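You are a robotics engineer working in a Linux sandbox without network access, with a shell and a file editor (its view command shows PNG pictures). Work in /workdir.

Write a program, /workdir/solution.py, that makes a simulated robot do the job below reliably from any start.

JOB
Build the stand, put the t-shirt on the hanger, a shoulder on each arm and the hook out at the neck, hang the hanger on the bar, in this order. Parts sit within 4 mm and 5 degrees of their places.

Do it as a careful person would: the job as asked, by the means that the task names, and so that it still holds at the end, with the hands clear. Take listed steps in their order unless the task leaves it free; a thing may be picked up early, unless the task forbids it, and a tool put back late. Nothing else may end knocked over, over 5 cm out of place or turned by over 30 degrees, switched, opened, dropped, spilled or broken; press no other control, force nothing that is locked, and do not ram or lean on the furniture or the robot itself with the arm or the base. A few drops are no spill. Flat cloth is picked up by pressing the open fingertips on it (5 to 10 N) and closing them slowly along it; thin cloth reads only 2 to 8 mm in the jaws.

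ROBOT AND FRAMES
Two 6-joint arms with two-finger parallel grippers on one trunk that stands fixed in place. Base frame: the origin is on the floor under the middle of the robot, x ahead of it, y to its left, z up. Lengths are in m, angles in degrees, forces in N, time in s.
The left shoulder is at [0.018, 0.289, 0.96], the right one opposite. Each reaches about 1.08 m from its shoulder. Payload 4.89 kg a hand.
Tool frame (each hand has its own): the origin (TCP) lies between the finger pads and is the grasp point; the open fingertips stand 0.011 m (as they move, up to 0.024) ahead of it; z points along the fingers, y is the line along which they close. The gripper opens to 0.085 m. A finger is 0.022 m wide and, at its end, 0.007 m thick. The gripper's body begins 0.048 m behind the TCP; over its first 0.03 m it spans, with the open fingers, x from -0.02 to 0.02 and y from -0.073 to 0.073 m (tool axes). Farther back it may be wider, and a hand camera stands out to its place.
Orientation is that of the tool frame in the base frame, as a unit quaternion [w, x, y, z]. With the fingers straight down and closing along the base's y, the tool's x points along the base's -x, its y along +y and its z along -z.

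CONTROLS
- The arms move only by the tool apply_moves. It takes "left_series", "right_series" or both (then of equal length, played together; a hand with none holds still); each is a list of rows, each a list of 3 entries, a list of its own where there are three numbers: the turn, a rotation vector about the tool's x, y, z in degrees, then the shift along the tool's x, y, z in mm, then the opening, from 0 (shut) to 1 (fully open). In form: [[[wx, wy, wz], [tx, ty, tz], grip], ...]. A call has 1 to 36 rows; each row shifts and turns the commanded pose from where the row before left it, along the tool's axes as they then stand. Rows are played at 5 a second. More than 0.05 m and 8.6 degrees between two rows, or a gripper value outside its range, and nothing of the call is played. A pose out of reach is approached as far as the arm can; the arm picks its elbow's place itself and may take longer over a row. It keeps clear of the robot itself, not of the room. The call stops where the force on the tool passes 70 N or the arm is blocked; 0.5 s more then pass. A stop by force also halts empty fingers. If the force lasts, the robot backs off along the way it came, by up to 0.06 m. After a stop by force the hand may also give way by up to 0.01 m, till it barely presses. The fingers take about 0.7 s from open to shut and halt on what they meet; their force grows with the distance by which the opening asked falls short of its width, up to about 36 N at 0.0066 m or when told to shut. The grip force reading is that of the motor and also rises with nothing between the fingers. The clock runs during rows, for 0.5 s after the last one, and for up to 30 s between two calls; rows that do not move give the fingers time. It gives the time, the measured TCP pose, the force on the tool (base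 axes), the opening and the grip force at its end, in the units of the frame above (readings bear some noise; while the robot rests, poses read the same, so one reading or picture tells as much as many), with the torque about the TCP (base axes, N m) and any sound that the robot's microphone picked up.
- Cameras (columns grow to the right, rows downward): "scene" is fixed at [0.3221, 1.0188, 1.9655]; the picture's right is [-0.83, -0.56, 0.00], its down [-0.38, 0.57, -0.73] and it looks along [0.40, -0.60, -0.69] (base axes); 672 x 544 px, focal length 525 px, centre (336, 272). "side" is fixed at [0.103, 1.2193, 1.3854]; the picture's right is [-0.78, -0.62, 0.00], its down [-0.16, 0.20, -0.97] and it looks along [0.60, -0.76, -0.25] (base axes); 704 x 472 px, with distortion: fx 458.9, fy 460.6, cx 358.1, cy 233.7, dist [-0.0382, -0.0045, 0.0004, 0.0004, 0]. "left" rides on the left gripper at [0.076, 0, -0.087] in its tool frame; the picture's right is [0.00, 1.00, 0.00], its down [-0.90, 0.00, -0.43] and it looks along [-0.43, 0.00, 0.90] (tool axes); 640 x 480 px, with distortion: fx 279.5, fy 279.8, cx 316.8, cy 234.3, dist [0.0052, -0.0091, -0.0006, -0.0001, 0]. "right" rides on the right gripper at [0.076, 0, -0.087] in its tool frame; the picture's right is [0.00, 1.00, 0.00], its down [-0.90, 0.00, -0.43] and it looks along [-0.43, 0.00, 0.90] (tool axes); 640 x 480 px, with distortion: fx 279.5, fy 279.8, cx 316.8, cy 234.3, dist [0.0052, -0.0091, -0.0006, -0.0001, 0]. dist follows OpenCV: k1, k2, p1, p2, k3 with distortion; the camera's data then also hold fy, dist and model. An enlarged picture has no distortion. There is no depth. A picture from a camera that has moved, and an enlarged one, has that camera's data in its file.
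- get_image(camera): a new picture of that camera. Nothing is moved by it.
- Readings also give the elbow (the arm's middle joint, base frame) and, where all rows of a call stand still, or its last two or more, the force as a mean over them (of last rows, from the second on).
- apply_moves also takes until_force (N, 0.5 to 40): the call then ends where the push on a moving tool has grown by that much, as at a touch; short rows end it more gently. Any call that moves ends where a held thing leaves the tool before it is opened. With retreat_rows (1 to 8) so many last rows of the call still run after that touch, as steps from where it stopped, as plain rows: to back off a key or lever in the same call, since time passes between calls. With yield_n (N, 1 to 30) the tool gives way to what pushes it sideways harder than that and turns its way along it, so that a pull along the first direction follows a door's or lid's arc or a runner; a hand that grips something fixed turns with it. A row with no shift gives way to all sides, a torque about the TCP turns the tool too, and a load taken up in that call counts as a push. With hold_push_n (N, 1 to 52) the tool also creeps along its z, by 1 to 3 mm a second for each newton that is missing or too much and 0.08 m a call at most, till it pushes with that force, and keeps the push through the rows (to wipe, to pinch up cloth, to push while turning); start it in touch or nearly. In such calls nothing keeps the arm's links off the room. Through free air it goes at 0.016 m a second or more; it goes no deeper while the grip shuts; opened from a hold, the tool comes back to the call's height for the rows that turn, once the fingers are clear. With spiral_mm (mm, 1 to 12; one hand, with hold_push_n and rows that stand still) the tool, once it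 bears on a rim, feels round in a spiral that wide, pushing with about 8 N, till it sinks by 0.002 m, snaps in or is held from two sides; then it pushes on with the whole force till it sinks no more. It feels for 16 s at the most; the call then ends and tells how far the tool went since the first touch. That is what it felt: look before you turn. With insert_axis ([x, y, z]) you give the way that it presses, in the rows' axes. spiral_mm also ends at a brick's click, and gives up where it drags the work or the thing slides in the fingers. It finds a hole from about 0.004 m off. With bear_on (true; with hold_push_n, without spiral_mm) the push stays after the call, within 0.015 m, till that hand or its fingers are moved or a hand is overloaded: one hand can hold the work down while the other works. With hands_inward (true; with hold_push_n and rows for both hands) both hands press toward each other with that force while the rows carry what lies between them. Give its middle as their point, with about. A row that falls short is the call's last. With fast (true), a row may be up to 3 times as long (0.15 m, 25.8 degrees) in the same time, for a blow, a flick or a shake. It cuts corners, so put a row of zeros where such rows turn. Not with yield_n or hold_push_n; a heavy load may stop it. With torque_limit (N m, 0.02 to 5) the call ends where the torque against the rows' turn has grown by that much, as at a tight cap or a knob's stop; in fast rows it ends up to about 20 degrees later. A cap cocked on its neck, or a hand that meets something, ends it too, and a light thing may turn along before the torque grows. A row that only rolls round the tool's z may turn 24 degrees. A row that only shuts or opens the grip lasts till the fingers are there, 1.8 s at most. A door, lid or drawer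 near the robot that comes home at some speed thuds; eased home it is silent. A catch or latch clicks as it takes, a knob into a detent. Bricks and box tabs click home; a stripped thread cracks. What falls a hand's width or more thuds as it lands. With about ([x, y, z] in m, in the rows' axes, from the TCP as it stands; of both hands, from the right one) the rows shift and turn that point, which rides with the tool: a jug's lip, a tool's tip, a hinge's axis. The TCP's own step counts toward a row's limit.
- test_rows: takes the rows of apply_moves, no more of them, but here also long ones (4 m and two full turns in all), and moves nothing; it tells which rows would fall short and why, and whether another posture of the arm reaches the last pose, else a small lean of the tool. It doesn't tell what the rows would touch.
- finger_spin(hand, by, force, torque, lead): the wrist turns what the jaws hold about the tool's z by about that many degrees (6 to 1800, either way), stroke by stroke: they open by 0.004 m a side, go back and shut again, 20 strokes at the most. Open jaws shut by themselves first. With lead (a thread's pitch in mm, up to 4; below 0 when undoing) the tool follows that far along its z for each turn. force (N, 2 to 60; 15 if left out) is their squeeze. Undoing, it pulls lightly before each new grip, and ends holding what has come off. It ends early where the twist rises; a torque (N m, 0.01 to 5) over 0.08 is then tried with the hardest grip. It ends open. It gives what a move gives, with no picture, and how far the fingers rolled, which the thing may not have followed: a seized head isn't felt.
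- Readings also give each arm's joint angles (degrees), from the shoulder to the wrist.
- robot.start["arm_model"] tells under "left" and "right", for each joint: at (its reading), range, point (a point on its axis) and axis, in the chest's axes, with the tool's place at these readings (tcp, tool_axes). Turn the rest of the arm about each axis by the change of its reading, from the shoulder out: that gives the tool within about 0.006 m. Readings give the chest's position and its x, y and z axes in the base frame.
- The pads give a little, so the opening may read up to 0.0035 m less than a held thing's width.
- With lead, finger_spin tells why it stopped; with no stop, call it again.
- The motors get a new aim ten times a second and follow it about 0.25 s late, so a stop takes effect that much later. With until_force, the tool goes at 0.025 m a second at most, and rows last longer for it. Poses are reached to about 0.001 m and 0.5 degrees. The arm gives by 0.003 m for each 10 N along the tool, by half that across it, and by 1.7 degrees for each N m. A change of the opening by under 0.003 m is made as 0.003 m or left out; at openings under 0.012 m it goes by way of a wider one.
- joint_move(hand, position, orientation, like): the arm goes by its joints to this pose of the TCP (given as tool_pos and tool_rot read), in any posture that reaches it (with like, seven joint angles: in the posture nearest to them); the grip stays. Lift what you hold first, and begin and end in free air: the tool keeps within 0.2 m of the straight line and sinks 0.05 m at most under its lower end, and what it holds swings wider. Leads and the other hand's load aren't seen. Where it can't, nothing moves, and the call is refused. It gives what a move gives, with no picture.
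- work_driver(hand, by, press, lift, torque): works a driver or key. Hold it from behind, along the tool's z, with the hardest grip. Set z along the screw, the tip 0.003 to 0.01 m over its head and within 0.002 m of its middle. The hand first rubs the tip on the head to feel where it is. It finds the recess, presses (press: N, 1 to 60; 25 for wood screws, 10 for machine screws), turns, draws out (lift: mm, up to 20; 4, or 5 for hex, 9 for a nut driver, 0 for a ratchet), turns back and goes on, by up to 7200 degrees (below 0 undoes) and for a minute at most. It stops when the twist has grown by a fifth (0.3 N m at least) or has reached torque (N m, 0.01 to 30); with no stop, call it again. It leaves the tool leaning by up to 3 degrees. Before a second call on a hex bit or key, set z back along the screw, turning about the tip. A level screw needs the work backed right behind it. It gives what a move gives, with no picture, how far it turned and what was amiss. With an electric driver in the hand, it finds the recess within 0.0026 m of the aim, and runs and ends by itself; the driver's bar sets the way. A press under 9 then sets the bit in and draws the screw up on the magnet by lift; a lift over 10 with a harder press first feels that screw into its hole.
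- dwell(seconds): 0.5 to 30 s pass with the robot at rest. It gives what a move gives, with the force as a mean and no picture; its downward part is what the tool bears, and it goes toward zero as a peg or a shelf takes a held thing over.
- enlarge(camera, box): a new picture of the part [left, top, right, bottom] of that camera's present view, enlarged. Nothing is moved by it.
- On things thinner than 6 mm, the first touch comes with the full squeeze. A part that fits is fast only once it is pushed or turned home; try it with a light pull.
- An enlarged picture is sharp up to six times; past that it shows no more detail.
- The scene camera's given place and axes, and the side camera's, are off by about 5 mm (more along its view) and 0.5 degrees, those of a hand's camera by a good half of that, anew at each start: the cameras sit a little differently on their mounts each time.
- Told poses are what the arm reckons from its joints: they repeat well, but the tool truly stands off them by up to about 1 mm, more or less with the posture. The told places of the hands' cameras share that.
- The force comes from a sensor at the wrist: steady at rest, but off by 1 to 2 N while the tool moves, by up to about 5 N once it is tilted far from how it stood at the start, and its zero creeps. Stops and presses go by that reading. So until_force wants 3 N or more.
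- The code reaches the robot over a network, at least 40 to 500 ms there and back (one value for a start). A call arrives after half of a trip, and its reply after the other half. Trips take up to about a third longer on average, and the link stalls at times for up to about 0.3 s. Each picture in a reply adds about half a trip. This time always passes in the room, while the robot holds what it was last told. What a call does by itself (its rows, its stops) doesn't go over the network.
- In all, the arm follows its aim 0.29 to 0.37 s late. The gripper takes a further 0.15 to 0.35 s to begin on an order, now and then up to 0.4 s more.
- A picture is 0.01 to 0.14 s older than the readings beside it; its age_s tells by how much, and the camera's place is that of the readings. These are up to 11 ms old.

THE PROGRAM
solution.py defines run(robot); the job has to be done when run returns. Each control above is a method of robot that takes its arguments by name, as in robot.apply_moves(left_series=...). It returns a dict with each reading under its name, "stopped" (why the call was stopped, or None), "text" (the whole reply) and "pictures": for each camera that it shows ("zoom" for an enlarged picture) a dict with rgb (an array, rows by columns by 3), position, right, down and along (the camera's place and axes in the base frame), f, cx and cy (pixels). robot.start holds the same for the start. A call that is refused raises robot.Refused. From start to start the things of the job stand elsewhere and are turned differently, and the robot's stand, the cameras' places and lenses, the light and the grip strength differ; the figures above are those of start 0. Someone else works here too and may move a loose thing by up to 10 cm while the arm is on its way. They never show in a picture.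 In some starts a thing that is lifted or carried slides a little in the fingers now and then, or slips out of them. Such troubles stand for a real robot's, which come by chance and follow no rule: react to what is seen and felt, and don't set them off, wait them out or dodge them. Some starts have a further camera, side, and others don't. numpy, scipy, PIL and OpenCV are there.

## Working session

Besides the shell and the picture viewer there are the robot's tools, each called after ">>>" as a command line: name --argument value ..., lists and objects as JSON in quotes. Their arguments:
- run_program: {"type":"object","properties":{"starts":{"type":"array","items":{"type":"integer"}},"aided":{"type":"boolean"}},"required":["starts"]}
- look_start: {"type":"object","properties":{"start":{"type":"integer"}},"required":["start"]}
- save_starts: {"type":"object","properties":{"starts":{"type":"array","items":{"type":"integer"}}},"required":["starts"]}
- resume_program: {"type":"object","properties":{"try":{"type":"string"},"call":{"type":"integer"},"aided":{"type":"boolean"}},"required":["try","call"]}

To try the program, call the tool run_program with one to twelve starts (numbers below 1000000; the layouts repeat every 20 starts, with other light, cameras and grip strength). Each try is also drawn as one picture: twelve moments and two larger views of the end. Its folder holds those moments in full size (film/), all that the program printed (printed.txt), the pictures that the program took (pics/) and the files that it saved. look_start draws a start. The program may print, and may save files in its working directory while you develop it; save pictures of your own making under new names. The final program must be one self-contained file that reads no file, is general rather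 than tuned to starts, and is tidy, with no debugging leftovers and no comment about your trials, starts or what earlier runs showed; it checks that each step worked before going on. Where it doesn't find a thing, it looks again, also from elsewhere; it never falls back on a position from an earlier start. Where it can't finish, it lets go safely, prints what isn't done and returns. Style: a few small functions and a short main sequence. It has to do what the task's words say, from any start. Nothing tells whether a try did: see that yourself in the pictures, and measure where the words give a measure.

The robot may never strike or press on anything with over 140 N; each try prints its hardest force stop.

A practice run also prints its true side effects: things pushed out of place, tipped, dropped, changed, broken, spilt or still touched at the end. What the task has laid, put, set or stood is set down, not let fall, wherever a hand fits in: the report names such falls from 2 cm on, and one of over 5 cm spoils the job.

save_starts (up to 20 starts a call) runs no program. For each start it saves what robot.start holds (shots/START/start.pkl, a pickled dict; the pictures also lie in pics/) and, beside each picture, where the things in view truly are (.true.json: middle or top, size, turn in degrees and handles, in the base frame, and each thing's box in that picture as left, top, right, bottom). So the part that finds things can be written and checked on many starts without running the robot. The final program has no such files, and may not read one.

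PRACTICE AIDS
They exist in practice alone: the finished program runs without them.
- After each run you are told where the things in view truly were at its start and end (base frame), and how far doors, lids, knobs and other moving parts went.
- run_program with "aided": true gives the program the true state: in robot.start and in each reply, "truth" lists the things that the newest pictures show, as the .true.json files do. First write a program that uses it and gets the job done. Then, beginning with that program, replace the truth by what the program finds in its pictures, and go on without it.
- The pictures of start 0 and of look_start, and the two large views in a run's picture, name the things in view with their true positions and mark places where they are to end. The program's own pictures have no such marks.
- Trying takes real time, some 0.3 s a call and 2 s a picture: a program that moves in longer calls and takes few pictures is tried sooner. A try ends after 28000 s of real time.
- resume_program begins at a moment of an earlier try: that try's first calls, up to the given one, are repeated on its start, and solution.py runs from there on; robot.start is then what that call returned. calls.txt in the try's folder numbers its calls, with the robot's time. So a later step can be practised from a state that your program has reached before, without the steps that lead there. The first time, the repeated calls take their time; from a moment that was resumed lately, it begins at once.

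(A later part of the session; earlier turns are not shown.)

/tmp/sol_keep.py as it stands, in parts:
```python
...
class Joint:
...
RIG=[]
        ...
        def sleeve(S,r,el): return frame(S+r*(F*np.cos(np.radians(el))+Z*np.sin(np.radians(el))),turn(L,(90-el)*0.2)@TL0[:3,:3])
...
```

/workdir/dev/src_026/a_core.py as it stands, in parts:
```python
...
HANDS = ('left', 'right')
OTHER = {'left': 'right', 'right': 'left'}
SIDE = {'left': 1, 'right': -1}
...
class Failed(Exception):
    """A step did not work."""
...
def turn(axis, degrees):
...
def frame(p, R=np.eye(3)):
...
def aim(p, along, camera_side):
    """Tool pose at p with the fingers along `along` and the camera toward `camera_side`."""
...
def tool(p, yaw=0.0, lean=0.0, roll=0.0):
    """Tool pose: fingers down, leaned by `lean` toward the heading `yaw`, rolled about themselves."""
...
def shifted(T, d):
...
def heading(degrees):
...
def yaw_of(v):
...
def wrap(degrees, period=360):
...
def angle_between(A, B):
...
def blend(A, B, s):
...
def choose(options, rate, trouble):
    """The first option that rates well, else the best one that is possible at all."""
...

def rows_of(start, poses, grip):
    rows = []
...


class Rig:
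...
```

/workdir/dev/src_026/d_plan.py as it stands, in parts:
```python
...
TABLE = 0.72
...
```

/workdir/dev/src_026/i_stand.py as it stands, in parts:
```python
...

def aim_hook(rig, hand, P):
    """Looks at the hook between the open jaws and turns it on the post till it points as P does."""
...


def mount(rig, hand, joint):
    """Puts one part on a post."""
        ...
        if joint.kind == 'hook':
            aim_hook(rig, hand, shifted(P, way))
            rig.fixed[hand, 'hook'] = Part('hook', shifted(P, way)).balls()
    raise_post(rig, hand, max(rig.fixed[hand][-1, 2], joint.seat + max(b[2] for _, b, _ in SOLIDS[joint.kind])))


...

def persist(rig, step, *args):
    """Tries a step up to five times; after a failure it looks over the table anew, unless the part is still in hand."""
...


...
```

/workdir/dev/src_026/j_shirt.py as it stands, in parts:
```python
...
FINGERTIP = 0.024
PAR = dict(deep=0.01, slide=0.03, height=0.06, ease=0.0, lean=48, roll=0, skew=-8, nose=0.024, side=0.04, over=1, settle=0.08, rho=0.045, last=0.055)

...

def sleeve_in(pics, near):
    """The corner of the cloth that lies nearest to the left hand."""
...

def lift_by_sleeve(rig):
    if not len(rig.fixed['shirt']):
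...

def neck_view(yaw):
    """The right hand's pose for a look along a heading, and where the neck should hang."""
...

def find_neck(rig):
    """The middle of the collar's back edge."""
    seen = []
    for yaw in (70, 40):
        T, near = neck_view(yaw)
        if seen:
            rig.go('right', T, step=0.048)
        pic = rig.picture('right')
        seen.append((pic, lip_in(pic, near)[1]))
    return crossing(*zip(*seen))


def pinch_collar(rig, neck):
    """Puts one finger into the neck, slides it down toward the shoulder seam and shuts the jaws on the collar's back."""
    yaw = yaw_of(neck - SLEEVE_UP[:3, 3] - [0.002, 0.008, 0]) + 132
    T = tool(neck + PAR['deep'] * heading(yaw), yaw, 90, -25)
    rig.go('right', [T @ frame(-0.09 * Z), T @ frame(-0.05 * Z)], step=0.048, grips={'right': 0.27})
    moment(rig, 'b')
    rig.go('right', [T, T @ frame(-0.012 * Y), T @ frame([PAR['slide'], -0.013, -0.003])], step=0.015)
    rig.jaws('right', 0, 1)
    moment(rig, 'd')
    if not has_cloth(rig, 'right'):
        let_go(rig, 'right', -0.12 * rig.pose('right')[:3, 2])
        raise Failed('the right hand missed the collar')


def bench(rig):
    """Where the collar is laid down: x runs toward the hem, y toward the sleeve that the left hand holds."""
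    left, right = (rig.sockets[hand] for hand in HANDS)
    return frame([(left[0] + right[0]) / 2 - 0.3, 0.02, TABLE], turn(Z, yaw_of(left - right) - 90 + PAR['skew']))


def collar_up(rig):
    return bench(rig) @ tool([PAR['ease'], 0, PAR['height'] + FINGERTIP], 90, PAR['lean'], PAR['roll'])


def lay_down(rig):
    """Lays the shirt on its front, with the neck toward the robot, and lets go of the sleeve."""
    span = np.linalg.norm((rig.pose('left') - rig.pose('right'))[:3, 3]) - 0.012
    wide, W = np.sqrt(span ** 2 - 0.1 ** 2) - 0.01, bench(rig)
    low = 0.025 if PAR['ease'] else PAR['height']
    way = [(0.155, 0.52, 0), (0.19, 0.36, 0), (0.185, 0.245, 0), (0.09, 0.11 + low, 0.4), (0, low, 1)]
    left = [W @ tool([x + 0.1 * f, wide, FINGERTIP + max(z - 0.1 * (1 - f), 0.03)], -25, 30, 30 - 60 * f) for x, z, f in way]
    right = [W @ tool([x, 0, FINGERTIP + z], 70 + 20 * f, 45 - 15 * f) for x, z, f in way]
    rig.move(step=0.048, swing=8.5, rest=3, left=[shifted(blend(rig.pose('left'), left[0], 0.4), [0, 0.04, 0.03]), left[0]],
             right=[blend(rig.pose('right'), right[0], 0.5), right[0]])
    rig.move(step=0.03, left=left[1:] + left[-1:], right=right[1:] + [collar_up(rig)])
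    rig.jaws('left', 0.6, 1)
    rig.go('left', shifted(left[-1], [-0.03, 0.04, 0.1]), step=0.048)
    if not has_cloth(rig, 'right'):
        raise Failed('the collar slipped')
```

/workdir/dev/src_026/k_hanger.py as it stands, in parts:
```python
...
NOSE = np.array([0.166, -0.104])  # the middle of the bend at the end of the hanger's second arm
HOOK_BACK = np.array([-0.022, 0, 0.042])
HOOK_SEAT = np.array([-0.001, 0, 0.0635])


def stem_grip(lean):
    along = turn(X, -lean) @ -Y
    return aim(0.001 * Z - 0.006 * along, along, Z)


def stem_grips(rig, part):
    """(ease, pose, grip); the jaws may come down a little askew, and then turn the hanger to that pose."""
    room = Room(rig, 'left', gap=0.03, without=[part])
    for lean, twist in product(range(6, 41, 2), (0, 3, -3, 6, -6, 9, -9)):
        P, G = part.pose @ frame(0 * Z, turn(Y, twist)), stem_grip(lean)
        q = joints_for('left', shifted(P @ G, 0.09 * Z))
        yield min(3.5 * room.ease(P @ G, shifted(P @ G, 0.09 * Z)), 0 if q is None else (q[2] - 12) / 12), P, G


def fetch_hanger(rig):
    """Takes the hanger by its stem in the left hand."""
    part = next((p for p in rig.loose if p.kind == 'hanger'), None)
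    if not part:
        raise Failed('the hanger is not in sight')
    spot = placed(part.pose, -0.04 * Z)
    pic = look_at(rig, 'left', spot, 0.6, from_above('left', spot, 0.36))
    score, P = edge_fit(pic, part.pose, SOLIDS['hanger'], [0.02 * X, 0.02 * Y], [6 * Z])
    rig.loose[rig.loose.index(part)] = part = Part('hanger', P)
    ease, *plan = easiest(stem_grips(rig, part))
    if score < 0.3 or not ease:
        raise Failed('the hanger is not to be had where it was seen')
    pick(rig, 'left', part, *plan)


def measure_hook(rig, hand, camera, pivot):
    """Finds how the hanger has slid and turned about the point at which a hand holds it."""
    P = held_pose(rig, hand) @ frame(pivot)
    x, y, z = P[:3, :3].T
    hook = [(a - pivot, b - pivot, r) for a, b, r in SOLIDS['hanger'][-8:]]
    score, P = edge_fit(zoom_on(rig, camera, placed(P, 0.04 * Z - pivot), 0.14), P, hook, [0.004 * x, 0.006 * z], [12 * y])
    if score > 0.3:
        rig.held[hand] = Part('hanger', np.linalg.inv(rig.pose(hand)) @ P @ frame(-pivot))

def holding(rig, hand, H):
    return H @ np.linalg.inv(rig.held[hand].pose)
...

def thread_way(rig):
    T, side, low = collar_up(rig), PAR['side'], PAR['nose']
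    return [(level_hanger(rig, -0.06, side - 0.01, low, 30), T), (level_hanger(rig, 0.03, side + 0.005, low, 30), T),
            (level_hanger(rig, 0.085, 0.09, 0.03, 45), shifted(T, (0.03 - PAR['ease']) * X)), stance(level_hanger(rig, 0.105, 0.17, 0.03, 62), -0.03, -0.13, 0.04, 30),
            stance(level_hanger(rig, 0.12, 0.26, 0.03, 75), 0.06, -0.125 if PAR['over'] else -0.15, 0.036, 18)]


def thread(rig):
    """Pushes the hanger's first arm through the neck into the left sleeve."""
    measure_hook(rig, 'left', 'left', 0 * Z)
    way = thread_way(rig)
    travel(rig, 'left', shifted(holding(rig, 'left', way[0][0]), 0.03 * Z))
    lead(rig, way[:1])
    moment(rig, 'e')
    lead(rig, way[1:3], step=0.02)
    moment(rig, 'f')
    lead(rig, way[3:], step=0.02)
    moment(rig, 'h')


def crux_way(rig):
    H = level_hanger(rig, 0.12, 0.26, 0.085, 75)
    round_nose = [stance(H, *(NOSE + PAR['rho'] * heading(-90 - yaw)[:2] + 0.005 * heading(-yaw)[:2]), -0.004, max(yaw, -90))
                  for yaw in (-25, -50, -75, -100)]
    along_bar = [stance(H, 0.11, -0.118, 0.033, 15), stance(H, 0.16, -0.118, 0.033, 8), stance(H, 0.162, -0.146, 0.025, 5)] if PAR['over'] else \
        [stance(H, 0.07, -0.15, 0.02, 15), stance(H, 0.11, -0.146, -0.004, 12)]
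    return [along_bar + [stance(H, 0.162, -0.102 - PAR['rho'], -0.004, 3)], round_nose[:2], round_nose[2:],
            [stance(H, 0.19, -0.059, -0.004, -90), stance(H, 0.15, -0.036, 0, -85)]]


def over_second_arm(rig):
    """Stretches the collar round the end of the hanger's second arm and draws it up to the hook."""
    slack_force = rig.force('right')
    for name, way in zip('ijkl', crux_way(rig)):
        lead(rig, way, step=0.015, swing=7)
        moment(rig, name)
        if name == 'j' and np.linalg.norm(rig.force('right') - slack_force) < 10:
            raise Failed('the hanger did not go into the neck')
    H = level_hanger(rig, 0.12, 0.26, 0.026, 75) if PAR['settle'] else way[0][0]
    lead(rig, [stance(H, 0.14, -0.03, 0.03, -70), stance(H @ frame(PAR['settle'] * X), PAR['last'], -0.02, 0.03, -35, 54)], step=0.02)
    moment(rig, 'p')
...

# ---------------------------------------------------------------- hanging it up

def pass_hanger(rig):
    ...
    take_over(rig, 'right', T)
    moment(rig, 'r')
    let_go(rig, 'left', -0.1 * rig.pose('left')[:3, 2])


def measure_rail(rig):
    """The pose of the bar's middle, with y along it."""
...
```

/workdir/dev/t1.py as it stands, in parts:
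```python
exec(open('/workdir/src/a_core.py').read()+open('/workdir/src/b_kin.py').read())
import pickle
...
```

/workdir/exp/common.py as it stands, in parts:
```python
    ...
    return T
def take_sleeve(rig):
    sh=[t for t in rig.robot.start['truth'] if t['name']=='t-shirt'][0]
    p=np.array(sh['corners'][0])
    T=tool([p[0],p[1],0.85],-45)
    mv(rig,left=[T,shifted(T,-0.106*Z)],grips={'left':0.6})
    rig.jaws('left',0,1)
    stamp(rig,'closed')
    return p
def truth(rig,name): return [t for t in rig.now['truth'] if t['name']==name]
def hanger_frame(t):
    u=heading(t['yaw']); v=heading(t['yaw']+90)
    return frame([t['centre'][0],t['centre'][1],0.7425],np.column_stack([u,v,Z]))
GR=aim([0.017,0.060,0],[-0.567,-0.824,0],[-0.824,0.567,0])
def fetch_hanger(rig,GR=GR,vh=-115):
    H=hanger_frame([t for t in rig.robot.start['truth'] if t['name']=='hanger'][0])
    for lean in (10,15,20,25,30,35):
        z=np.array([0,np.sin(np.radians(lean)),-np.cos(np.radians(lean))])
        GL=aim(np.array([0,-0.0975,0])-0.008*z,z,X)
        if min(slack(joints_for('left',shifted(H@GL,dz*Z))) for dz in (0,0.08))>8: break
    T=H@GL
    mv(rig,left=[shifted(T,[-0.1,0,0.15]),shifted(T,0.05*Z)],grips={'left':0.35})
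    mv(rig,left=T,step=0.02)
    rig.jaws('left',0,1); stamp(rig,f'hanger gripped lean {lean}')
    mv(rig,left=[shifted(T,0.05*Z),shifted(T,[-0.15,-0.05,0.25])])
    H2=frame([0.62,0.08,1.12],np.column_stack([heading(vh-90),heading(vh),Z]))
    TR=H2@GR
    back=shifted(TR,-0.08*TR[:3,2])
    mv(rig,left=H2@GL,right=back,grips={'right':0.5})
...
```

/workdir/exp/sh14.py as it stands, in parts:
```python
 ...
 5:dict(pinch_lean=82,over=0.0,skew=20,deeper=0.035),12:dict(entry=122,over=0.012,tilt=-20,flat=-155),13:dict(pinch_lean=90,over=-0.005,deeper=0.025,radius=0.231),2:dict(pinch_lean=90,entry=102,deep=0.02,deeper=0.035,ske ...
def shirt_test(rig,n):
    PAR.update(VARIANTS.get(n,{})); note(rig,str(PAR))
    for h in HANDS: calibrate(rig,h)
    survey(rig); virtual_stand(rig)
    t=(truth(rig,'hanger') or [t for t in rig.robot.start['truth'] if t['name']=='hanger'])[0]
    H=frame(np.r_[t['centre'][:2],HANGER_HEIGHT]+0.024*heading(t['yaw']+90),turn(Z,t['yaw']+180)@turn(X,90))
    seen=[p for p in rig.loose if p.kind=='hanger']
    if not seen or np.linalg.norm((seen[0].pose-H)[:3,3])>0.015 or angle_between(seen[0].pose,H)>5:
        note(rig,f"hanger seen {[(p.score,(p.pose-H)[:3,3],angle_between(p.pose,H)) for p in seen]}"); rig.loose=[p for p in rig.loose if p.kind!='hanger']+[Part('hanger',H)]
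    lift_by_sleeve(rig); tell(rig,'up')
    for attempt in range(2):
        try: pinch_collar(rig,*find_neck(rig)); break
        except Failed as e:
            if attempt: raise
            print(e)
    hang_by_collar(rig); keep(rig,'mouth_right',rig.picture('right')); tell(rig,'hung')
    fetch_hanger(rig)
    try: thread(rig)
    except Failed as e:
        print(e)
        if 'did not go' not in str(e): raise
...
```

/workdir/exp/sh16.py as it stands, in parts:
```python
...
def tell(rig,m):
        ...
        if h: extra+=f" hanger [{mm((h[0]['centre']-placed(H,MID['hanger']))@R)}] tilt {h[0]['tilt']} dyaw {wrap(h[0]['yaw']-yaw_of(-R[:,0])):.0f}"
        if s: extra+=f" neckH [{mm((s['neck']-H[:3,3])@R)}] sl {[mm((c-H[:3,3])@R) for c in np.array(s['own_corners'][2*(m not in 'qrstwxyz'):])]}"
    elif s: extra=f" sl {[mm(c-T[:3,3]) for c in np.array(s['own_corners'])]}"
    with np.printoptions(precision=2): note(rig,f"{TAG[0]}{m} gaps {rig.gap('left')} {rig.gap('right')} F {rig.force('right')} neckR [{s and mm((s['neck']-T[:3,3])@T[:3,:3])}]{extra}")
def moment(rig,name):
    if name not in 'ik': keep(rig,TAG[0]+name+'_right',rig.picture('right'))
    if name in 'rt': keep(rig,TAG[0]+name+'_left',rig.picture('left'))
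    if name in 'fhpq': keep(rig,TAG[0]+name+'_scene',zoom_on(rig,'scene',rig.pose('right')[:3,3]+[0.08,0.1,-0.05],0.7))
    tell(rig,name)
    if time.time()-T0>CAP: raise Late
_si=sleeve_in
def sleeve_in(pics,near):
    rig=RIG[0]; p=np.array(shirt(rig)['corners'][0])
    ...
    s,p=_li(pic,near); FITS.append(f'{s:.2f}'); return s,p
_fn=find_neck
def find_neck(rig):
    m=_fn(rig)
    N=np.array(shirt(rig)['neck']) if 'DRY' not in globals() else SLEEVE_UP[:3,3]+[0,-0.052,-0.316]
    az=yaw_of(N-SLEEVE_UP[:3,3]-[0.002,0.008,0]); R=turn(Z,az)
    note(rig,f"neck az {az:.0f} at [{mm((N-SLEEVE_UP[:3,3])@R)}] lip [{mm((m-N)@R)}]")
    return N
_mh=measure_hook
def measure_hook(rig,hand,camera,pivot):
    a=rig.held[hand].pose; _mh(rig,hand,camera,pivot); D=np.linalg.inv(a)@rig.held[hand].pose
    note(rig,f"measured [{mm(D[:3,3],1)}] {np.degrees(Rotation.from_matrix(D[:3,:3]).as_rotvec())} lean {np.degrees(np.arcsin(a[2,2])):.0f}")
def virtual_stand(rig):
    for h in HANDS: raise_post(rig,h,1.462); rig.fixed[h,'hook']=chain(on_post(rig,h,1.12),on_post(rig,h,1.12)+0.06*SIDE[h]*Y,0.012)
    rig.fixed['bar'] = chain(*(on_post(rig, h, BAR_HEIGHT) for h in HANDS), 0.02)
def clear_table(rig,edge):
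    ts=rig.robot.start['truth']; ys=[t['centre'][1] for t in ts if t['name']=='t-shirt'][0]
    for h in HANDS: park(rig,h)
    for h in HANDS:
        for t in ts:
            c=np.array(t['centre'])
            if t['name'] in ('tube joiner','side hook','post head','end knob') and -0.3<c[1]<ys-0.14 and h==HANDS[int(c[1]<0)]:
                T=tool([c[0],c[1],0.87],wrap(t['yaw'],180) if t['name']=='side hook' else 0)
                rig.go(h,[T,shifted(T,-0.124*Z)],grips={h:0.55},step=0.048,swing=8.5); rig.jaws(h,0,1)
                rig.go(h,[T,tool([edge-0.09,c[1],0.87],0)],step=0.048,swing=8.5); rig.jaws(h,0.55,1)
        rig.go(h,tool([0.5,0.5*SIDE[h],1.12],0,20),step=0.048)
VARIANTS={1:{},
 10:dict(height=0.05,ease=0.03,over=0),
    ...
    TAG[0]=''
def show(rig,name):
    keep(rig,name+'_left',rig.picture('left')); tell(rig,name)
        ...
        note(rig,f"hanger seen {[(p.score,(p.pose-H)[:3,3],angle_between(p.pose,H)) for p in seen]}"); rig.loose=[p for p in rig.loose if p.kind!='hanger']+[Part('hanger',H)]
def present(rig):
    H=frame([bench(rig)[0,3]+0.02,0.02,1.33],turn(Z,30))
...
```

View /tmp/m1.png

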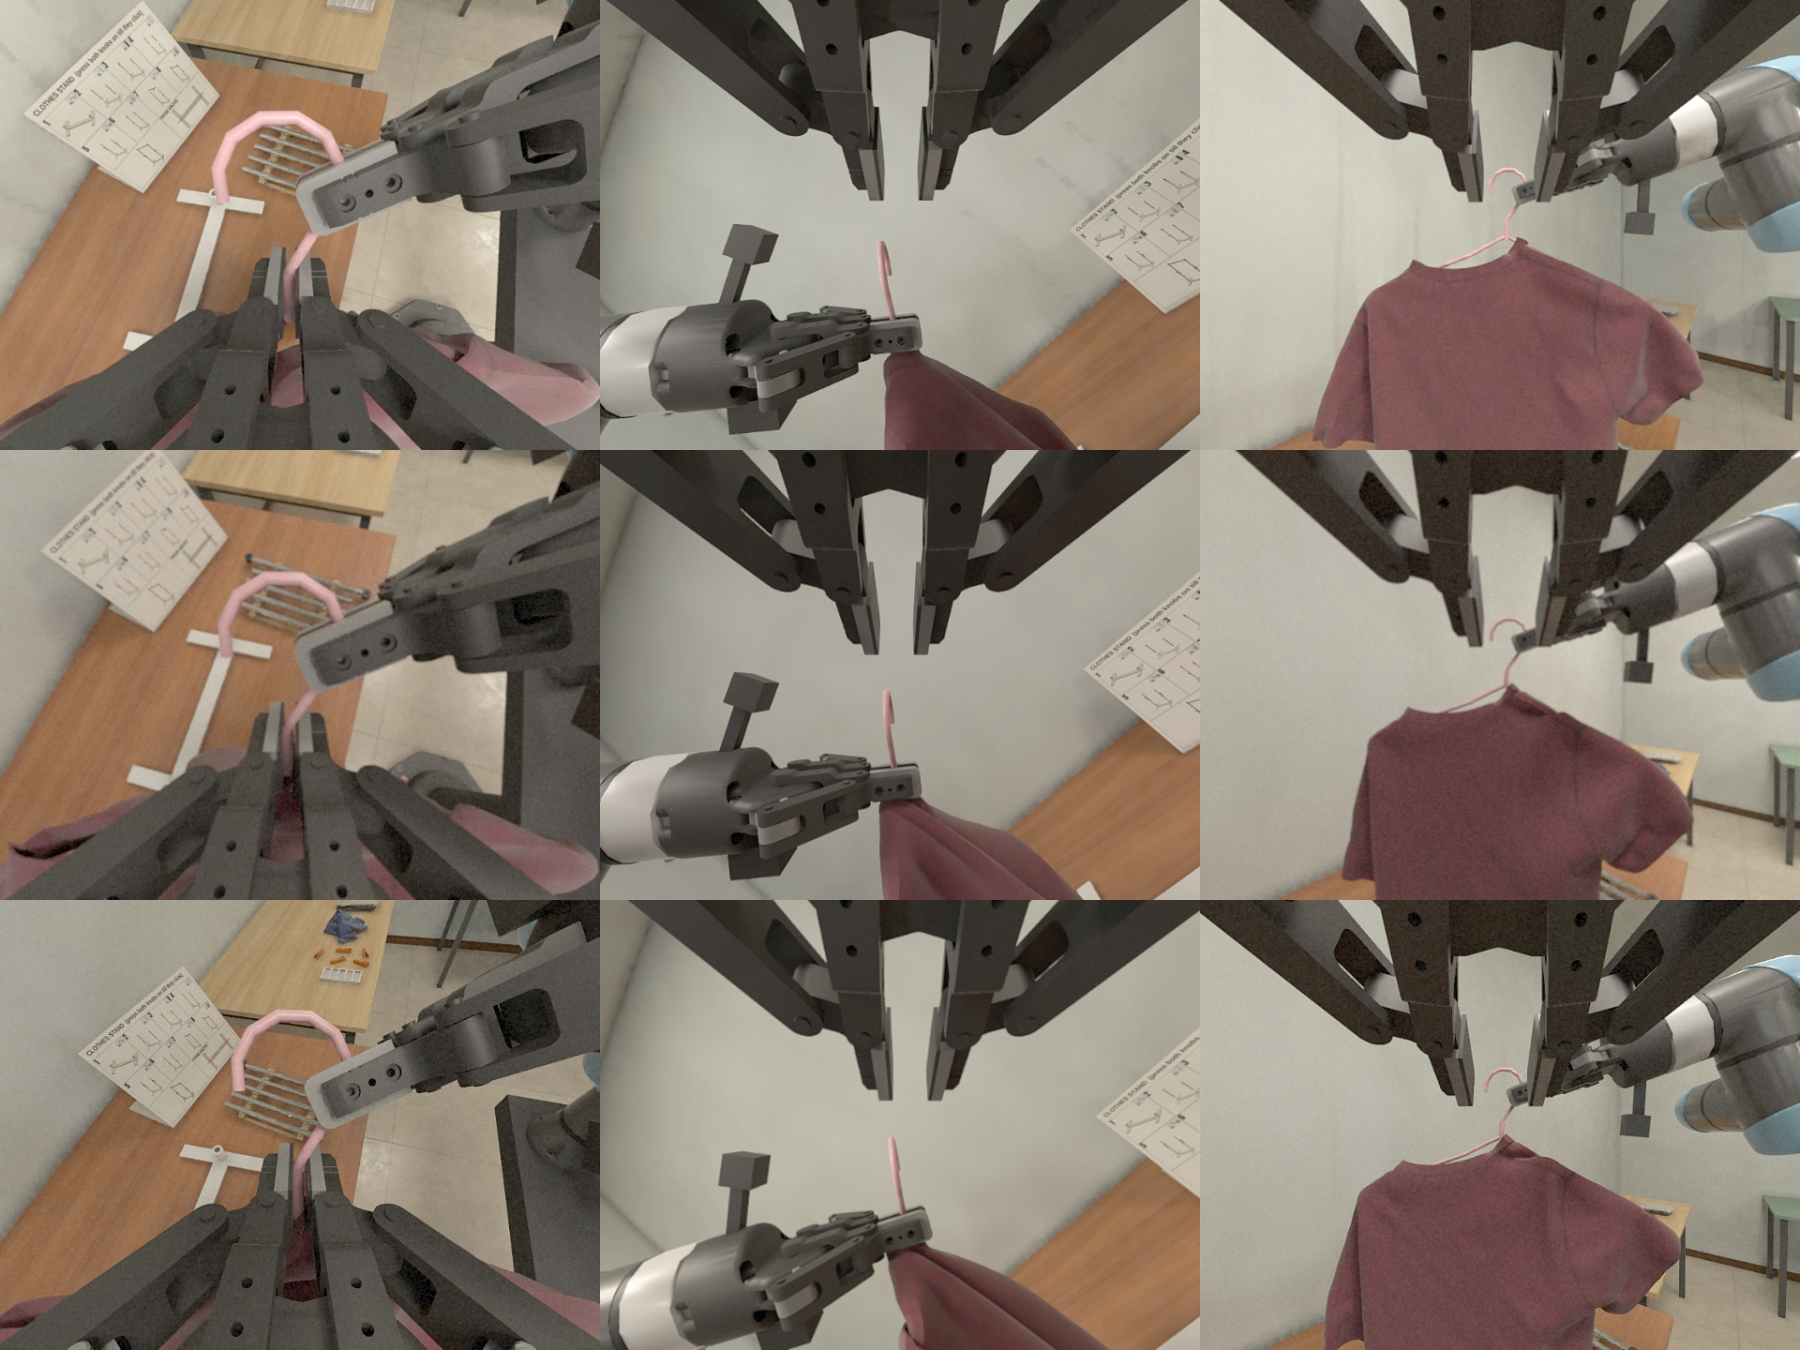

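```bash
cd /workdir
python3 - <<'E'
import re
p='src/j_shirt.py'; s=open(p).read()
a=s.index('PAR = dict'); b=s.index('def sleeve_in')
s=s[:a]+'''PAR = dict(deep=0.01, slide=0.04, height=0.05, lean=45, skew=-8, nose=0.023, side=0.045, above=0.014, reach=0.265, last=0.07, tug=0.015)


def has_cloth(rig, hand):
    return 0.0011 < rig.gap(hand) < 0.012


'''+s[b:]
a=s.index('def lift_by_sleeve'); b=s.index('def neck_view')
s=s[:a]+'''def take_sleeve(rig):
    if not len(rig.fixed['shirt']):
        survey(rig)
    if not len(rig.fixed['shirt']):
        raise Failed('the shirt is not in sight')
    middle = rig.fixed['shirt'][:, :3].mean(0)
    rig.fixed['shirt'] = NOTHING
    spots = [middle + [-0.08, y, 0] for y in (0, 0.14)]
    tip = sleeve_in([look_at(rig, 'left', spot, 0.9, from_above('left', spot, 0.36)) for spot in spots], middle)
    T = tool([*tip[:2], TABLE + FINGERTIP], 135)
    travel(rig, 'right', neck_view(70)[0], 1)
    travel(rig, 'left', shifted(T, 0.1 * Z), 0.6)
    rig.go('left', [shifted(T, 0.02 * Z), T], step=0.03)
    rig.jaws('left', 0, 1)
    if not has_cloth(rig, 'left'):
        let_go(rig, 'left', 0.15 * Z)
        raise Failed('the left hand missed the sleeve')


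def hoist(rig, T, up=True):
    """Draws the sleeve up from the table at T till the shirt hangs free, or lets it down there."""
    way = [T, shifted(T, 0.256 * Z), tool(SLEEVE_UP[:3, 3] + 0.12 * Y, 45, 8), SLEEVE_UP]
    if rig.go('left', way[1:] if up else way[2::-1], step=0.048, swing=8.5, rest=8 * up) or not has_cloth(rig, 'left'):
        raise Failed('the sleeve slipped')


'''+s[b:]
a=s.index('def find_neck'); b=s.index('def bench')
s=s[:a]+'''def find_neck(rig):
    """The middle of the collar's back edge, with x pointing away from under the sleeve; None if a fold hides it."""
    pics, lips = [], []
    for yaw in (70, 40):
        T, near = neck_view(yaw)
        if angle_between(rig.pose('right'), T) > 2:
            rig.go('right', T, step=0.048, grips={'right': 1})
        pics.append(rig.picture('right'))
        lips.append(lip_in(pics[-1], near))
    scores, points = zip(*lips)
    lip = crossing(pics, points)
    out = lip - SLEEVE_UP[:3, 3] - [0.002, 0.008, -0.312]
    if min(scores) > 0.5 and abs(out[2]) < 0.03 and 0.02 < np.linalg.norm(out) < 0.09:
        return frame(lip, turn(Z, yaw_of(out) - 5)) @ frame([0.008, -0.005, -0.004])
    return None


def pinch_collar(rig, neck):
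    """Puts one finger into the neck, slides it down toward the shoulder seam and shuts the jaws on the collar's back."""
    T = neck @ tool(PAR['deep'] * heading(132), 132, 90, -25)
    rig.go('right', [T @ frame(-0.09 * Z), T @ frame(-0.05 * Z)], step=0.048, grips={'right': 0.27})
    rig.go('right', [T, T @ frame(-0.012 * Y), T @ frame([PAR['slide'], -0.013, -0.003])], step=0.015)
    rig.jaws('right', 0, 1)
    moment(rig, 'd')
    if not has_cloth(rig, 'right'):
        let_go(rig, 'right', -0.12 * rig.pose('right')[:3, 2])
        raise Failed('the right hand missed the collar')


'''+s[b:]
a=s.index('def collar_up')
s=s[:a]+'''def collar_up(rig):
    return bench(rig) @ tool([0, 0, PAR['height'] + FINGERTIP], 90, PAR['lean'])


def lay_down(rig):
    """Lays the shirt on its front, with the neck toward the robot, and lets go of the sleeve."""
    span = np.linalg.norm((rig.pose('left') - rig.pose('right'))[:3, 3]) - 0.012
    wide, W = np.sqrt(span ** 2 - 0.1 ** 2) - 0.01, bench(rig)
    way = [(0.155, 0.52, 0), (0.19, 0.36, 0), (0.185, 0.245, 0), (0.09, 0.11 + PAR['height'], 0.4), (0, PAR['height'], 1)]
    left = [W @ tool([x + 0.1 * f, wide, FINGERTIP + max(z - 0.1 * (1 - f), 0.03)], -25, 30, 30 - 60 * f) for x, z, f in way]
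    right = [W @ tool([x, 0, FINGERTIP + z], 70 + 20 * f, 45 - 15 * f) for x, z, f in way]
    rig.move(step=0.048, swing=8.5, rest=3, left=[shifted(blend(rig.pose('left'), left[0], 0.4), [0, 0.04, 0.03]), left[0]],
             right=[blend(rig.pose('right'), right[0], 0.5), right[0]])
    rig.move(step=0.03, left=left[1:] + left[-1:], right=right[1:] + [collar_up(rig)])
    if not has_cloth(rig, 'right'):
        rig.go('right', shifted(rig.pose('right'), [0, -0.15, 0.15]))
        raise Failed('the collar slipped')
    rig.jaws('left', 0.6, 1)
    rig.go('left', shifted(left[-1], [-0.03, 0.04, 0.1]), step=0.048)


def open_neck(rig, attempt):
    """Gets the shirt to lie on its front, with the back of its collar held up by the right hand."""
    if not has_cloth(rig, 'left'):
        take_sleeve(rig)
    if rig.pose('left')[2, 3] < 1:
        hoist(rig, rig.pose('left'))
    neck = find_neck(rig)
    if neck is None:
        hoist(rig, tool([bench(rig)[0, 3], 0.55, TABLE + 0.05], 135), up=False)
        raise Failed('the neck is hidden')
    pinch_collar(rig, neck)
    lay_down(rig)
'''
open(p,'w').write(s)

p='src/k_hanger.py'; s=open(p).read()
a=s.index('NOSE = '); b=s.index('def holding')
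s=s[:a]+'''HOOK_BACK = np.array([-0.022, 0, 0.042])
STRETCH_GIVE = 0.0006  # how far the two hands together give for each N between them


def stem_grip(lean=0):
    """The pads are a little wider than the stem is long, so they sit on it askew."""
    along = turn(X, -lean) @ -Y
    return frame(0 * Z, turn(Y, -5)) @ aim(0.001 * Z - 0.006 * along, along, Z)


def stem_grips(rig, part):
    """(ease, pose, grip); the jaws may come down a little turned, and then turn the hanger to that pose."""
    room = Room(rig, 'left', gap=0.03, without=[part])
    for lean, twist in product(range(0, 41, 2), (5, 2, 8, -1, 11, -4, 14)):
        P, G = part.pose @ frame(0 * Z, turn(Y, twist)), stem_grip(lean)
        q = joints_for('left', shifted(P @ G, 0.09 * Z))
        yield min(3.5 * room.ease(P @ G, shifted(P @ G, 0.09 * Z)), 0 if q is None else (q[2] - 12) / 12), P, G


def square_grip(rig):
    """Leans the hook on the table, which turns the hanger in the jaws till it stands square to the fingers."""
    T = frame([bench(rig)[0, 3], 0.55, TABLE + 0.023], turn(Z, 90) @ turn(X, 106)) @ stem_grip()
    travel(rig, 'left', shifted(T, 0.07 * Z))
    rig.go('left', [T, T, shifted(T, 0.04 * Z)], step=0.01)
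    rig.held['left'] = Part('hanger', np.linalg.inv(stem_grip()))


def fetch_hanger(rig, attempt):
    """Takes the hanger by its stem in the left hand."""
    part = next((p for p in rig.loose if p.kind == 'hanger'), None)
    if not part:
        raise Failed('the hanger is not in sight')
    spot = placed(part.pose, -0.04 * Z)
    pic = look_at(rig, 'left', spot, 0.6, from_above('left', spot, 0.36))
    score, P = edge_fit(pic, part.pose, SOLIDS['hanger'], [0.02 * X, 0.02 * Y], [6 * Z])
    rig.loose[rig.loose.index(part)] = part = Part('hanger', P)
    ease, *plan = easiest(stem_grips(rig, part))
    if score < 0.3 or not ease:
        raise Failed('the hanger is not to be had where it was seen')
    pick(rig, 'left', part, *plan)
    square_grip(rig)


'''+s[b:]
a=s.index('def thread_way'); b=s.index('# ---------------------------------------------------------------- hanging it up')
s=s[:a]+'''def thread_way(rig):
    T, side, low = collar_up(rig), PAR['side'], PAR['nose']
    return [(level_hanger(rig, -0.06, side - 0.01, low, 30), T), (level_hanger(rig, 0.03, side + 0.005, low, 30), T),
            (level_hanger(rig, 0.085, 0.09, 0.03, 45), shifted(T, 0.03 * X)),
            stance(level_hanger(rig, 0.105, 0.17, 0.03, 62), -0.03, -0.13, 0.04, 30),
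            stance(level_hanger(rig, 0.12, 0.26, 0.03, 75), 0.06, -0.125, 0.036, 18)]


def raised_hanger(rig):
    return level_hanger(rig, 0.12, 0.26, 0.075, 75)


def tension(rig):
    """How hard the collar pulls at the hanger."""
    return np.linalg.norm(rig.force('left')[:2])


def thread(rig, attempt):
    """Pushes the hanger's first arm through the neck into the sleeve, and draws the collar taut along the second."""
    way, H = thread_way(rig), raised_hanger(rig)
    taut = [stance(H, 0.11, -0.118, 0.033, 15), stance(H, 0.16, -0.118, 0.033, 8), stance(H, 0.162, -0.16, 0.027, -15)]
    travel(rig, 'left', shifted(holding(rig, 'left', way[0][0]), 0.03 * Z))
    lead(rig, way[:1])
    moment(rig, 'e')
    lead(rig, way[1:] + taut, step=0.02)
    moment(rig, 'i')
    if tension(rig) < 7:
        lead(rig, (way + taut)[::-1], step=0.03)
        raise Failed('the hanger did not go into the neck')


def stretch(rig, attempt):
    """Carries the taut collar round the end of the second arm, on a circle about the stem so that no finger touches the wire."""
    H, radius = raised_hanger(rig), PAR['reach'] - 0.003 * attempt - STRETCH_GIVE * tension(rig)
    first = yaw_of((np.linalg.inv(H) @ rig.pose('right'))[::2, 3])
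    way = [stance(H, *(radius - 0.003 * max(angle + 21, 0)) * heading(angle)[:2], PAR['above'] + 0.004 * attempt, -87.6 - angle)
           for angle in np.linspace(min(first, -22), -11, 10)]
    lead(rig, way + [stance(H, 0.17, -0.03, 0.02, -75)], step=0.018, swing=7)
    moment(rig, 'l')


def release_collar(rig):
    H = raised_hanger(rig)
    lead(rig, [stance(H, 0.14, -0.03, 0.03, -70), stance(H, PAR['last'], -0.025, 0.03, -40, 54)], step=0.02)
    moment(rig, 'p')
    rig.jaws('right', 0.2, 1)
    rig.go('right', shifted(rig.pose('right') @ frame(-0.07 * Z), 0.03 * H[:3, 0]), step=0.03)


def dress(rig):
    for step, times in ((open_neck, 6), (fetch_hanger, 3), (thread, 3), (stretch, 4)):
        retry(rig, step, times)
    release_collar(rig)


'''+s[b:]
a=s.index('def measure_rail')
s=s[:a]+'''def measure_hook(rig):
    """Finds how the hanger has slid and turned in the right hand."""
    P = held_pose(rig, 'right') @ frame(HOOK_BACK)
    x, y, z = P[:3, :3].T
    hook = [(a - HOOK_BACK, b - HOOK_BACK, r) for a, b, r in SOLIDS['hanger'][-9:]]
    score, P = edge_fit(zoom_on(rig, 'left', placed(P, 0.02 * X), 0.14), P, hook, [0.005 * x, 0.006 * z], [15 * y])
    if score > 0.3:
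        rig.held['right'] = Part('hanger', np.linalg.inv(rig.pose('right')) @ P @ frame(-HOOK_BACK))


def neck_offset(pic, H):
    """How far along the hanger the neck sits from its hook, judged by the bare wire on either side of the stem."""
    down, along = np.mgrid[-30:30, -85:86] / 500
    wire = np.interp(abs(along), *np.transpose(HANGER_ARM[:3]))
    cloth = ndimage.binary_opening(cloth_on(pic, placed(H, np.stack([along, 0 * along, wire - down], -1)))[0], np.ones((7, 3)))
    first, second = cloth[30, 85::-1], cloth[30, 85:]
    if min(cloth[35:, :15].mean(), cloth[35:, -15:].mean()) < 0.8 or not (first.any() and second.any()):
        raise Failed('the shirt does not sit on both arms of the hanger')
    return 0.0014 * (second.argmax() - first.argmax())


def centre_shirt(rig):
    """Holds the hanger upright and draws the near sleeve out till the neck sits evenly round the hook."""
    H = frame([bench(rig)[0, 3], 0.05, 1.35], turn(Z, 15))
    view = sighting(H[:3, 3] - 0.06 * Z, 0.33, -55, 85, 0, 22)
    rig.move(right=holding(rig, 'right', H), left=view, step=0.048, swing=8.5, rest=2, grips={'left': 1})
    for pulls in range(5):
        measure_hook(rig)
        H = held_pose(rig, 'right')
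        off = neck_offset(rig.picture('left'), H)
        moment(rig, f'z{pulls}')
        if off < 0.015 or pulls == 4:
            break
        T = H @ tool([-0.195 - 0.5 * max(0.06 - off, 0), 0, -0.165], -35, 80)
        rig.go('left', [shifted(T @ frame(-0.13 * Z), 0.06 * Y), T @ frame(-0.09 * Z), T], step=0.04)
        rig.jaws('left', 0, 1)
        T = shifted(T, (off + PAR['tug']) * H[:3, :3] @ [-0.94, 0, -0.34])
        rig.go('left', T, step=0.012)
        moment(rig, f'y{pulls}')
        rig.jaws('left', 1, 1)
        rig.go('left', [shifted(T @ frame(-0.06 * Z), 0.06 * Y), view], step=0.048)


'''+s[a:]
s=s.replace("    moment(rig, 'r')\n","")
open(p,'w').write(s)

p='src/i_stand.py'; s=open(p).read()
a=s.index('def aim_hook'); b=s.index('def mount(rig')
s=s[:a]+s[b:]
s=s.replace("            aim_hook(rig, hand, shifted(P, way))\n","")
a=s.index('def persist')
s=s[:a]+'''def aim_hook(rig, hand):
    """Looks at a side hook from above and turns it on its post till it points straight outward."""
    P = frame(on_post(rig, hand, JOINTS[3].seat + 0.001), turn(Z, yaw_of(rig.sockets[hand] - rig.sockets[OTHER[hand]])))
    spot, room = placed(P, 0.025 * X), Room(rig, hand, gap=0.04, without=[hand, (hand, 'hook')])
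    views = [(distance, yaw * SIDE[hand], lean, 0, 20) for lean in (35, 45, 55) for distance in (0.26, 0.34) for yaw in (-15, -30, 0, 15)]
    for _ in range(4):
        pic = look_at(rig, hand, spot, 0.15, views)
        score, seen = edge_fit(pic, P @ frame(0 * X, turn(Y, 6)), SOLIDS['hook'] + ENDS['hook'][:1], [0.016 * X, 0.01 * Y], [25 * Z])
        off = wrap(yaw_of(seen[:3, 0]) - yaw_of(P[:3, 0]))
        if score < 0.4 or abs(off) < 2:
            break
        right = frame(seen[:3, 3], P[:3, :3])
        askew = right @ frame(0 * Z, turn(Z, off))
        G = shifted(choose(side_grips('hook', hand), lambda G: room.ease(askew @ G, right @ G), 'the hook is out of reach'), -0.002 * Z)
        travel(rig, hand, askew @ G @ frame(-0.07 * Z), 0.5)
        rig.go(hand, askew @ G, step=0.02)
        rig.jaws(hand, 0, 1)
        rig.go(hand, right @ G, swing=2)
        rig.jaws(hand, 0.5, 1)
        rig.go(hand, right @ G @ frame(-0.07 * Z), step=0.02)
    park(rig, hand)


def persist(rig, step, *args):
    """Tries a step up to five times; after a failure it looks over the table anew, unless the part is still in hand."""
    def once(rig, attempt):
        in_hand = [hand for hand in HANDS if holds(rig, hand)]
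        if attempt and (not in_hand or attempt == 2):
            survey(rig, attempt)
        step(rig, *args)

    retry(rig, once, 5)


def build_stand(rig):
    for hand in HANDS:
        calibrate(rig, hand)
    retry(rig, survey, 3)
    for joint, hand in product(JOINTS, HANDS):
        persist(rig, mount, hand, joint)
    persist(rig, mount_bar)
    for step, hand in product((mount_knob, aim_hook), HANDS):
        persist(rig, step, hand)
'''
open(p,'w').write(s)

p='src/a_core.py'; s=open(p).read()
a=s.index('def rows_of')
s=s[:a]+'''def retry(rig, step, times):
    for attempt in range(times - 1):
        try:
            return step(rig, attempt)
        except Failed as trouble:
            print(f'{trouble}; trying again')
    return step(rig, times - 1)


'''+s[a:]
open(p,'w').write(s)

s=open('exp/sh16.py').read()
a=s.index('def moment'); b=s.index('_si=sleeve_in')
s=s[:a]+'''def moment(rig,name):
    if name in 'deilp': keep(rig,TAG[0]+name+'_right',rig.picture('right'))
    if name[0] in 'izyt': keep(rig,TAG[0]+name+'_left',rig.picture('left'))
    if name[0] in 'iqys': keep(rig,TAG[0]+name+'_scene',zoom_on(rig,'scene',rig.pose('right')[:3,3]+[0.03,0.08,-0.08],0.7))
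    tell(rig,name)
    if name=='i' and tension(rig)<7: TAG[0]+='r'
    if time.time()-T0>CAP: raise Late
'''+s[b:]
s=s.replace("[2*(m not in 'qrstwxyz'):]","[2:]")
a=s.index('_fn=find_neck'); b=s.index('def virtual_stand')
s=s[:a]+'''_fn=find_neck
def find_neck(rig):
    m=_fn(rig)
    if 'DRY' in globals(): return frame(SLEEVE_UP[:3,3]+[0,-0.052,-0.316],turn(Z,-90))
    N=np.array(shirt(rig)['neck']); az=yaw_of(N-SLEEVE_UP[:3,3]-[0.002,0.008,0]); R=turn(Z,az)
    note(rig,f"neck az {az:.0f} at [{mm((N-SLEEVE_UP[:3,3])@R)}] err "+('none' if m is None else f"[{mm((m[:3,3]-N)@R)}] {yaw_of(m[:3,0])-az:.0f}"))
    return m
_mh=measure_hook
def measure_hook(rig):
    a=rig.held['right'].pose; _mh(rig); D=np.linalg.inv(a)@rig.held['right'].pose
    FITS.append(f"measured [{mm(D[:3,3],1)}] {np.degrees(Rotation.from_matrix(D[:3,:3]).as_rotvec())[1]:.1f}")
_no=neck_offset
def neck_offset(pic,H):
    r=_no(pic,H) if 'DRY' not in globals() else RIG[0].random.choice([0.07,0.07,0]); FITS.append(f'off {r:.3f}'); return r
_sq=square_grip
def square_grip(rig): FITS.append(f"lean {np.degrees(np.arcsin(rig.held['left'].pose[2,2])):.0f}"); _sq(rig)
_ld=lay_down
def lay_down(rig):
    _ld(rig); rig.go('left',sighting(placed(bench(rig),[0.02,0.05,0.03]),0.2,-25,78,0,25),step=0.048,swing=8.5,grips={'left':1}); show(rig,'mouth')
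'''+s[b:]
s=s.replace("rig.go(h,[T,shifted(T,-0.124*Z)],grips={h:0.55},step=0.048,swing=8.5); rig.jaws(h,0,1)","rig.go(h,T,grips={h:0.6},step=0.048,swing=8.5); rig.go(h,shifted(T,(max(c[2],0.747)-0.87)*Z),step=0.02); rig.jaws(h,0,1)")
a=s.index('VARIANTS='); b=s.index('def show')
s=s[:a]+'''VARIANTS={1:dict(above=0.01),
 10:{},
 11:dict(above=0.018,reach=0.262),
 16:dict(height=0.045),
 5:dict(height=0.055,reach=0.267),
 12:dict(above=0.018,tug=0.025),
 13:dict(reach=0.26),
 2:dict(tug=0.005),
 18:dict(above=0.01,slide=0.045),
 7:dict(side=0.035),
 14:dict(side=0.055),
 3:dict(slide=0.035)}
'''+s[b:]
a=s.index('def present')
s=s[:a]+'''def shirt_test(rig,n):
    PAR.update(VARIANTS.get(n,{})); note(rig,str(VARIANTS.get(n)))
    for h in HANDS: calibrate(rig,h)
    clear_table(rig,EDGE[n]); survey(rig); virtual_stand(rig); rig.loose=[p for p in rig.loose if p.kind=='hanger']
    true_hanger(rig)
    dress(rig); pass_hanger(rig); centre_shirt(rig)
    if 'DRY' in globals(): hang_up(rig,measure_rail(rig))
def hang_test(rig):
    rig.sockets={'left':np.array([.927,.133,.782]),'right':np.array([.927,-.267,.782])}; S=SLEEVE_UP
    rig.play({'left':[shifted(S,z*Z) for z in (0.06,0.06,-0.08,-0.08,0.06,0.06,-0.08,-0.08,0.06,0.06)]+[S]*8},fast=True); FITS.append('shake'); find_neck(rig)
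    rig.play({'left':[frame(S[:3,3],turn(Z,a)@S[:3,:3]) for a in (25,50,75,75,50,25,0,-25,-50,-50,-25)]+[S]*8},fast=True); FITS.append('twist'); find_neck(rig)
    for yaw,y in ((135,0.55),(0,0.62)):
        hoist(rig,tool([bench(rig)[0,3],y,TABLE+0.05],yaw),False); keep(rig,f'low{yaw}',rig.picture('right')); hoist(rig,rig.pose('left')); FITS.append(f'relay {yaw}'); find_neck(rig)
def run(robot):
    rig=Rig(robot)
    if rig.now['clock']>1: return hang_test(rig)
    n=layout(rig)
    try: assembly_test(rig) if n not in VARIANTS and 'DRY' not in globals() else shirt_test(rig,n)
    except (Failed,Late) as e: print('GAVE UP',repr(e))
'''
open('exp/sh17.py','w').write(s)
E
./build.sh exp/dev.py exp/as2.py exp/sh17.py && timeout 550 python3 dev/fake.py 1 2 14 6 2>&1 | cut -c1-1200; grep -n "" runs/026_start13/calls.txt | sed -n '/t=1\(0[89]\|1[0-9]\)\|[ (]1\(0[89]\|1[0-9]\)\.[0-9]/p' | cut -c1-140 | head
```

```text
1 ok 198.0 calls 82 cpu 1 <d 115> haL-0/102r CLOSE -0.008 left 2 33; CLOSE -0.022 left 2 0; <e 161> CLOSE -0.007 left 2 0; <i 167> CLOSE -0.022 left 2 21; the hanger did not go into the neck; trying again
CLOSE -0.008 left 2 0; CLOSE -0.022 left 2 0; <e 174> CLOSE -0.007 left 2 0; <i 180> CLOSE -0.022 left 2 21; the hanger did not go into the neck; trying again
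CLOSE -0.008 left 2 0; CLOSE -0.022 left 2 0; <e 187> CLOSE -0.007 left 2 0; <i 193> CLOSE -0.022 left 2 21; GAVE UP Failed('the hanger did not go into the neck')

2 ok 195.6 calls 82 cpu 1 <d 112> haL-2/116r CLOSE 0.009 left 2 0; <e 159> <i 165> CLOSE 0.009 left 2 21; the hanger did not go into the neck; trying again
CLOSE 0.009 left 2 0; <e 172> <i 178> CLOSE 0.009 left 2 21; the hanger did not go into the neck; trying again
CLOSE 0.009 left 2 0; <e 185> <i 190> CLOSE 0.009 left 2 21; GAVE UP Failed('the hanger did not go into the neck')

14 ok 202.0 calls 88 cpu 1 <d 120> haL-0/100r <e 165> <i 171> the hanger did not go into the neck; trying again
<e 178> <i 184> the hanger did not go into the neck; trying again
<e 191> <i 197> GAVE UP Failed('the hanger did not go into the neck')

6 ok 184.5 calls 77 cpu 1 <d 104> haL-1/106r <e 148> <i 154> the hanger did not go into the neck; trying again
<e 161> <i 167> the hanger did not go into the neck; trying again
<e 174> <i 179> GAVE UP Failed('the hanger did not go into the neck')

54:54 108.8 s apply_moves
55:55 116.7 s apply_moves
56:56 116.7 s get_image
57:57 118.2 s apply_moves
58:58 118.3 s get_image
```

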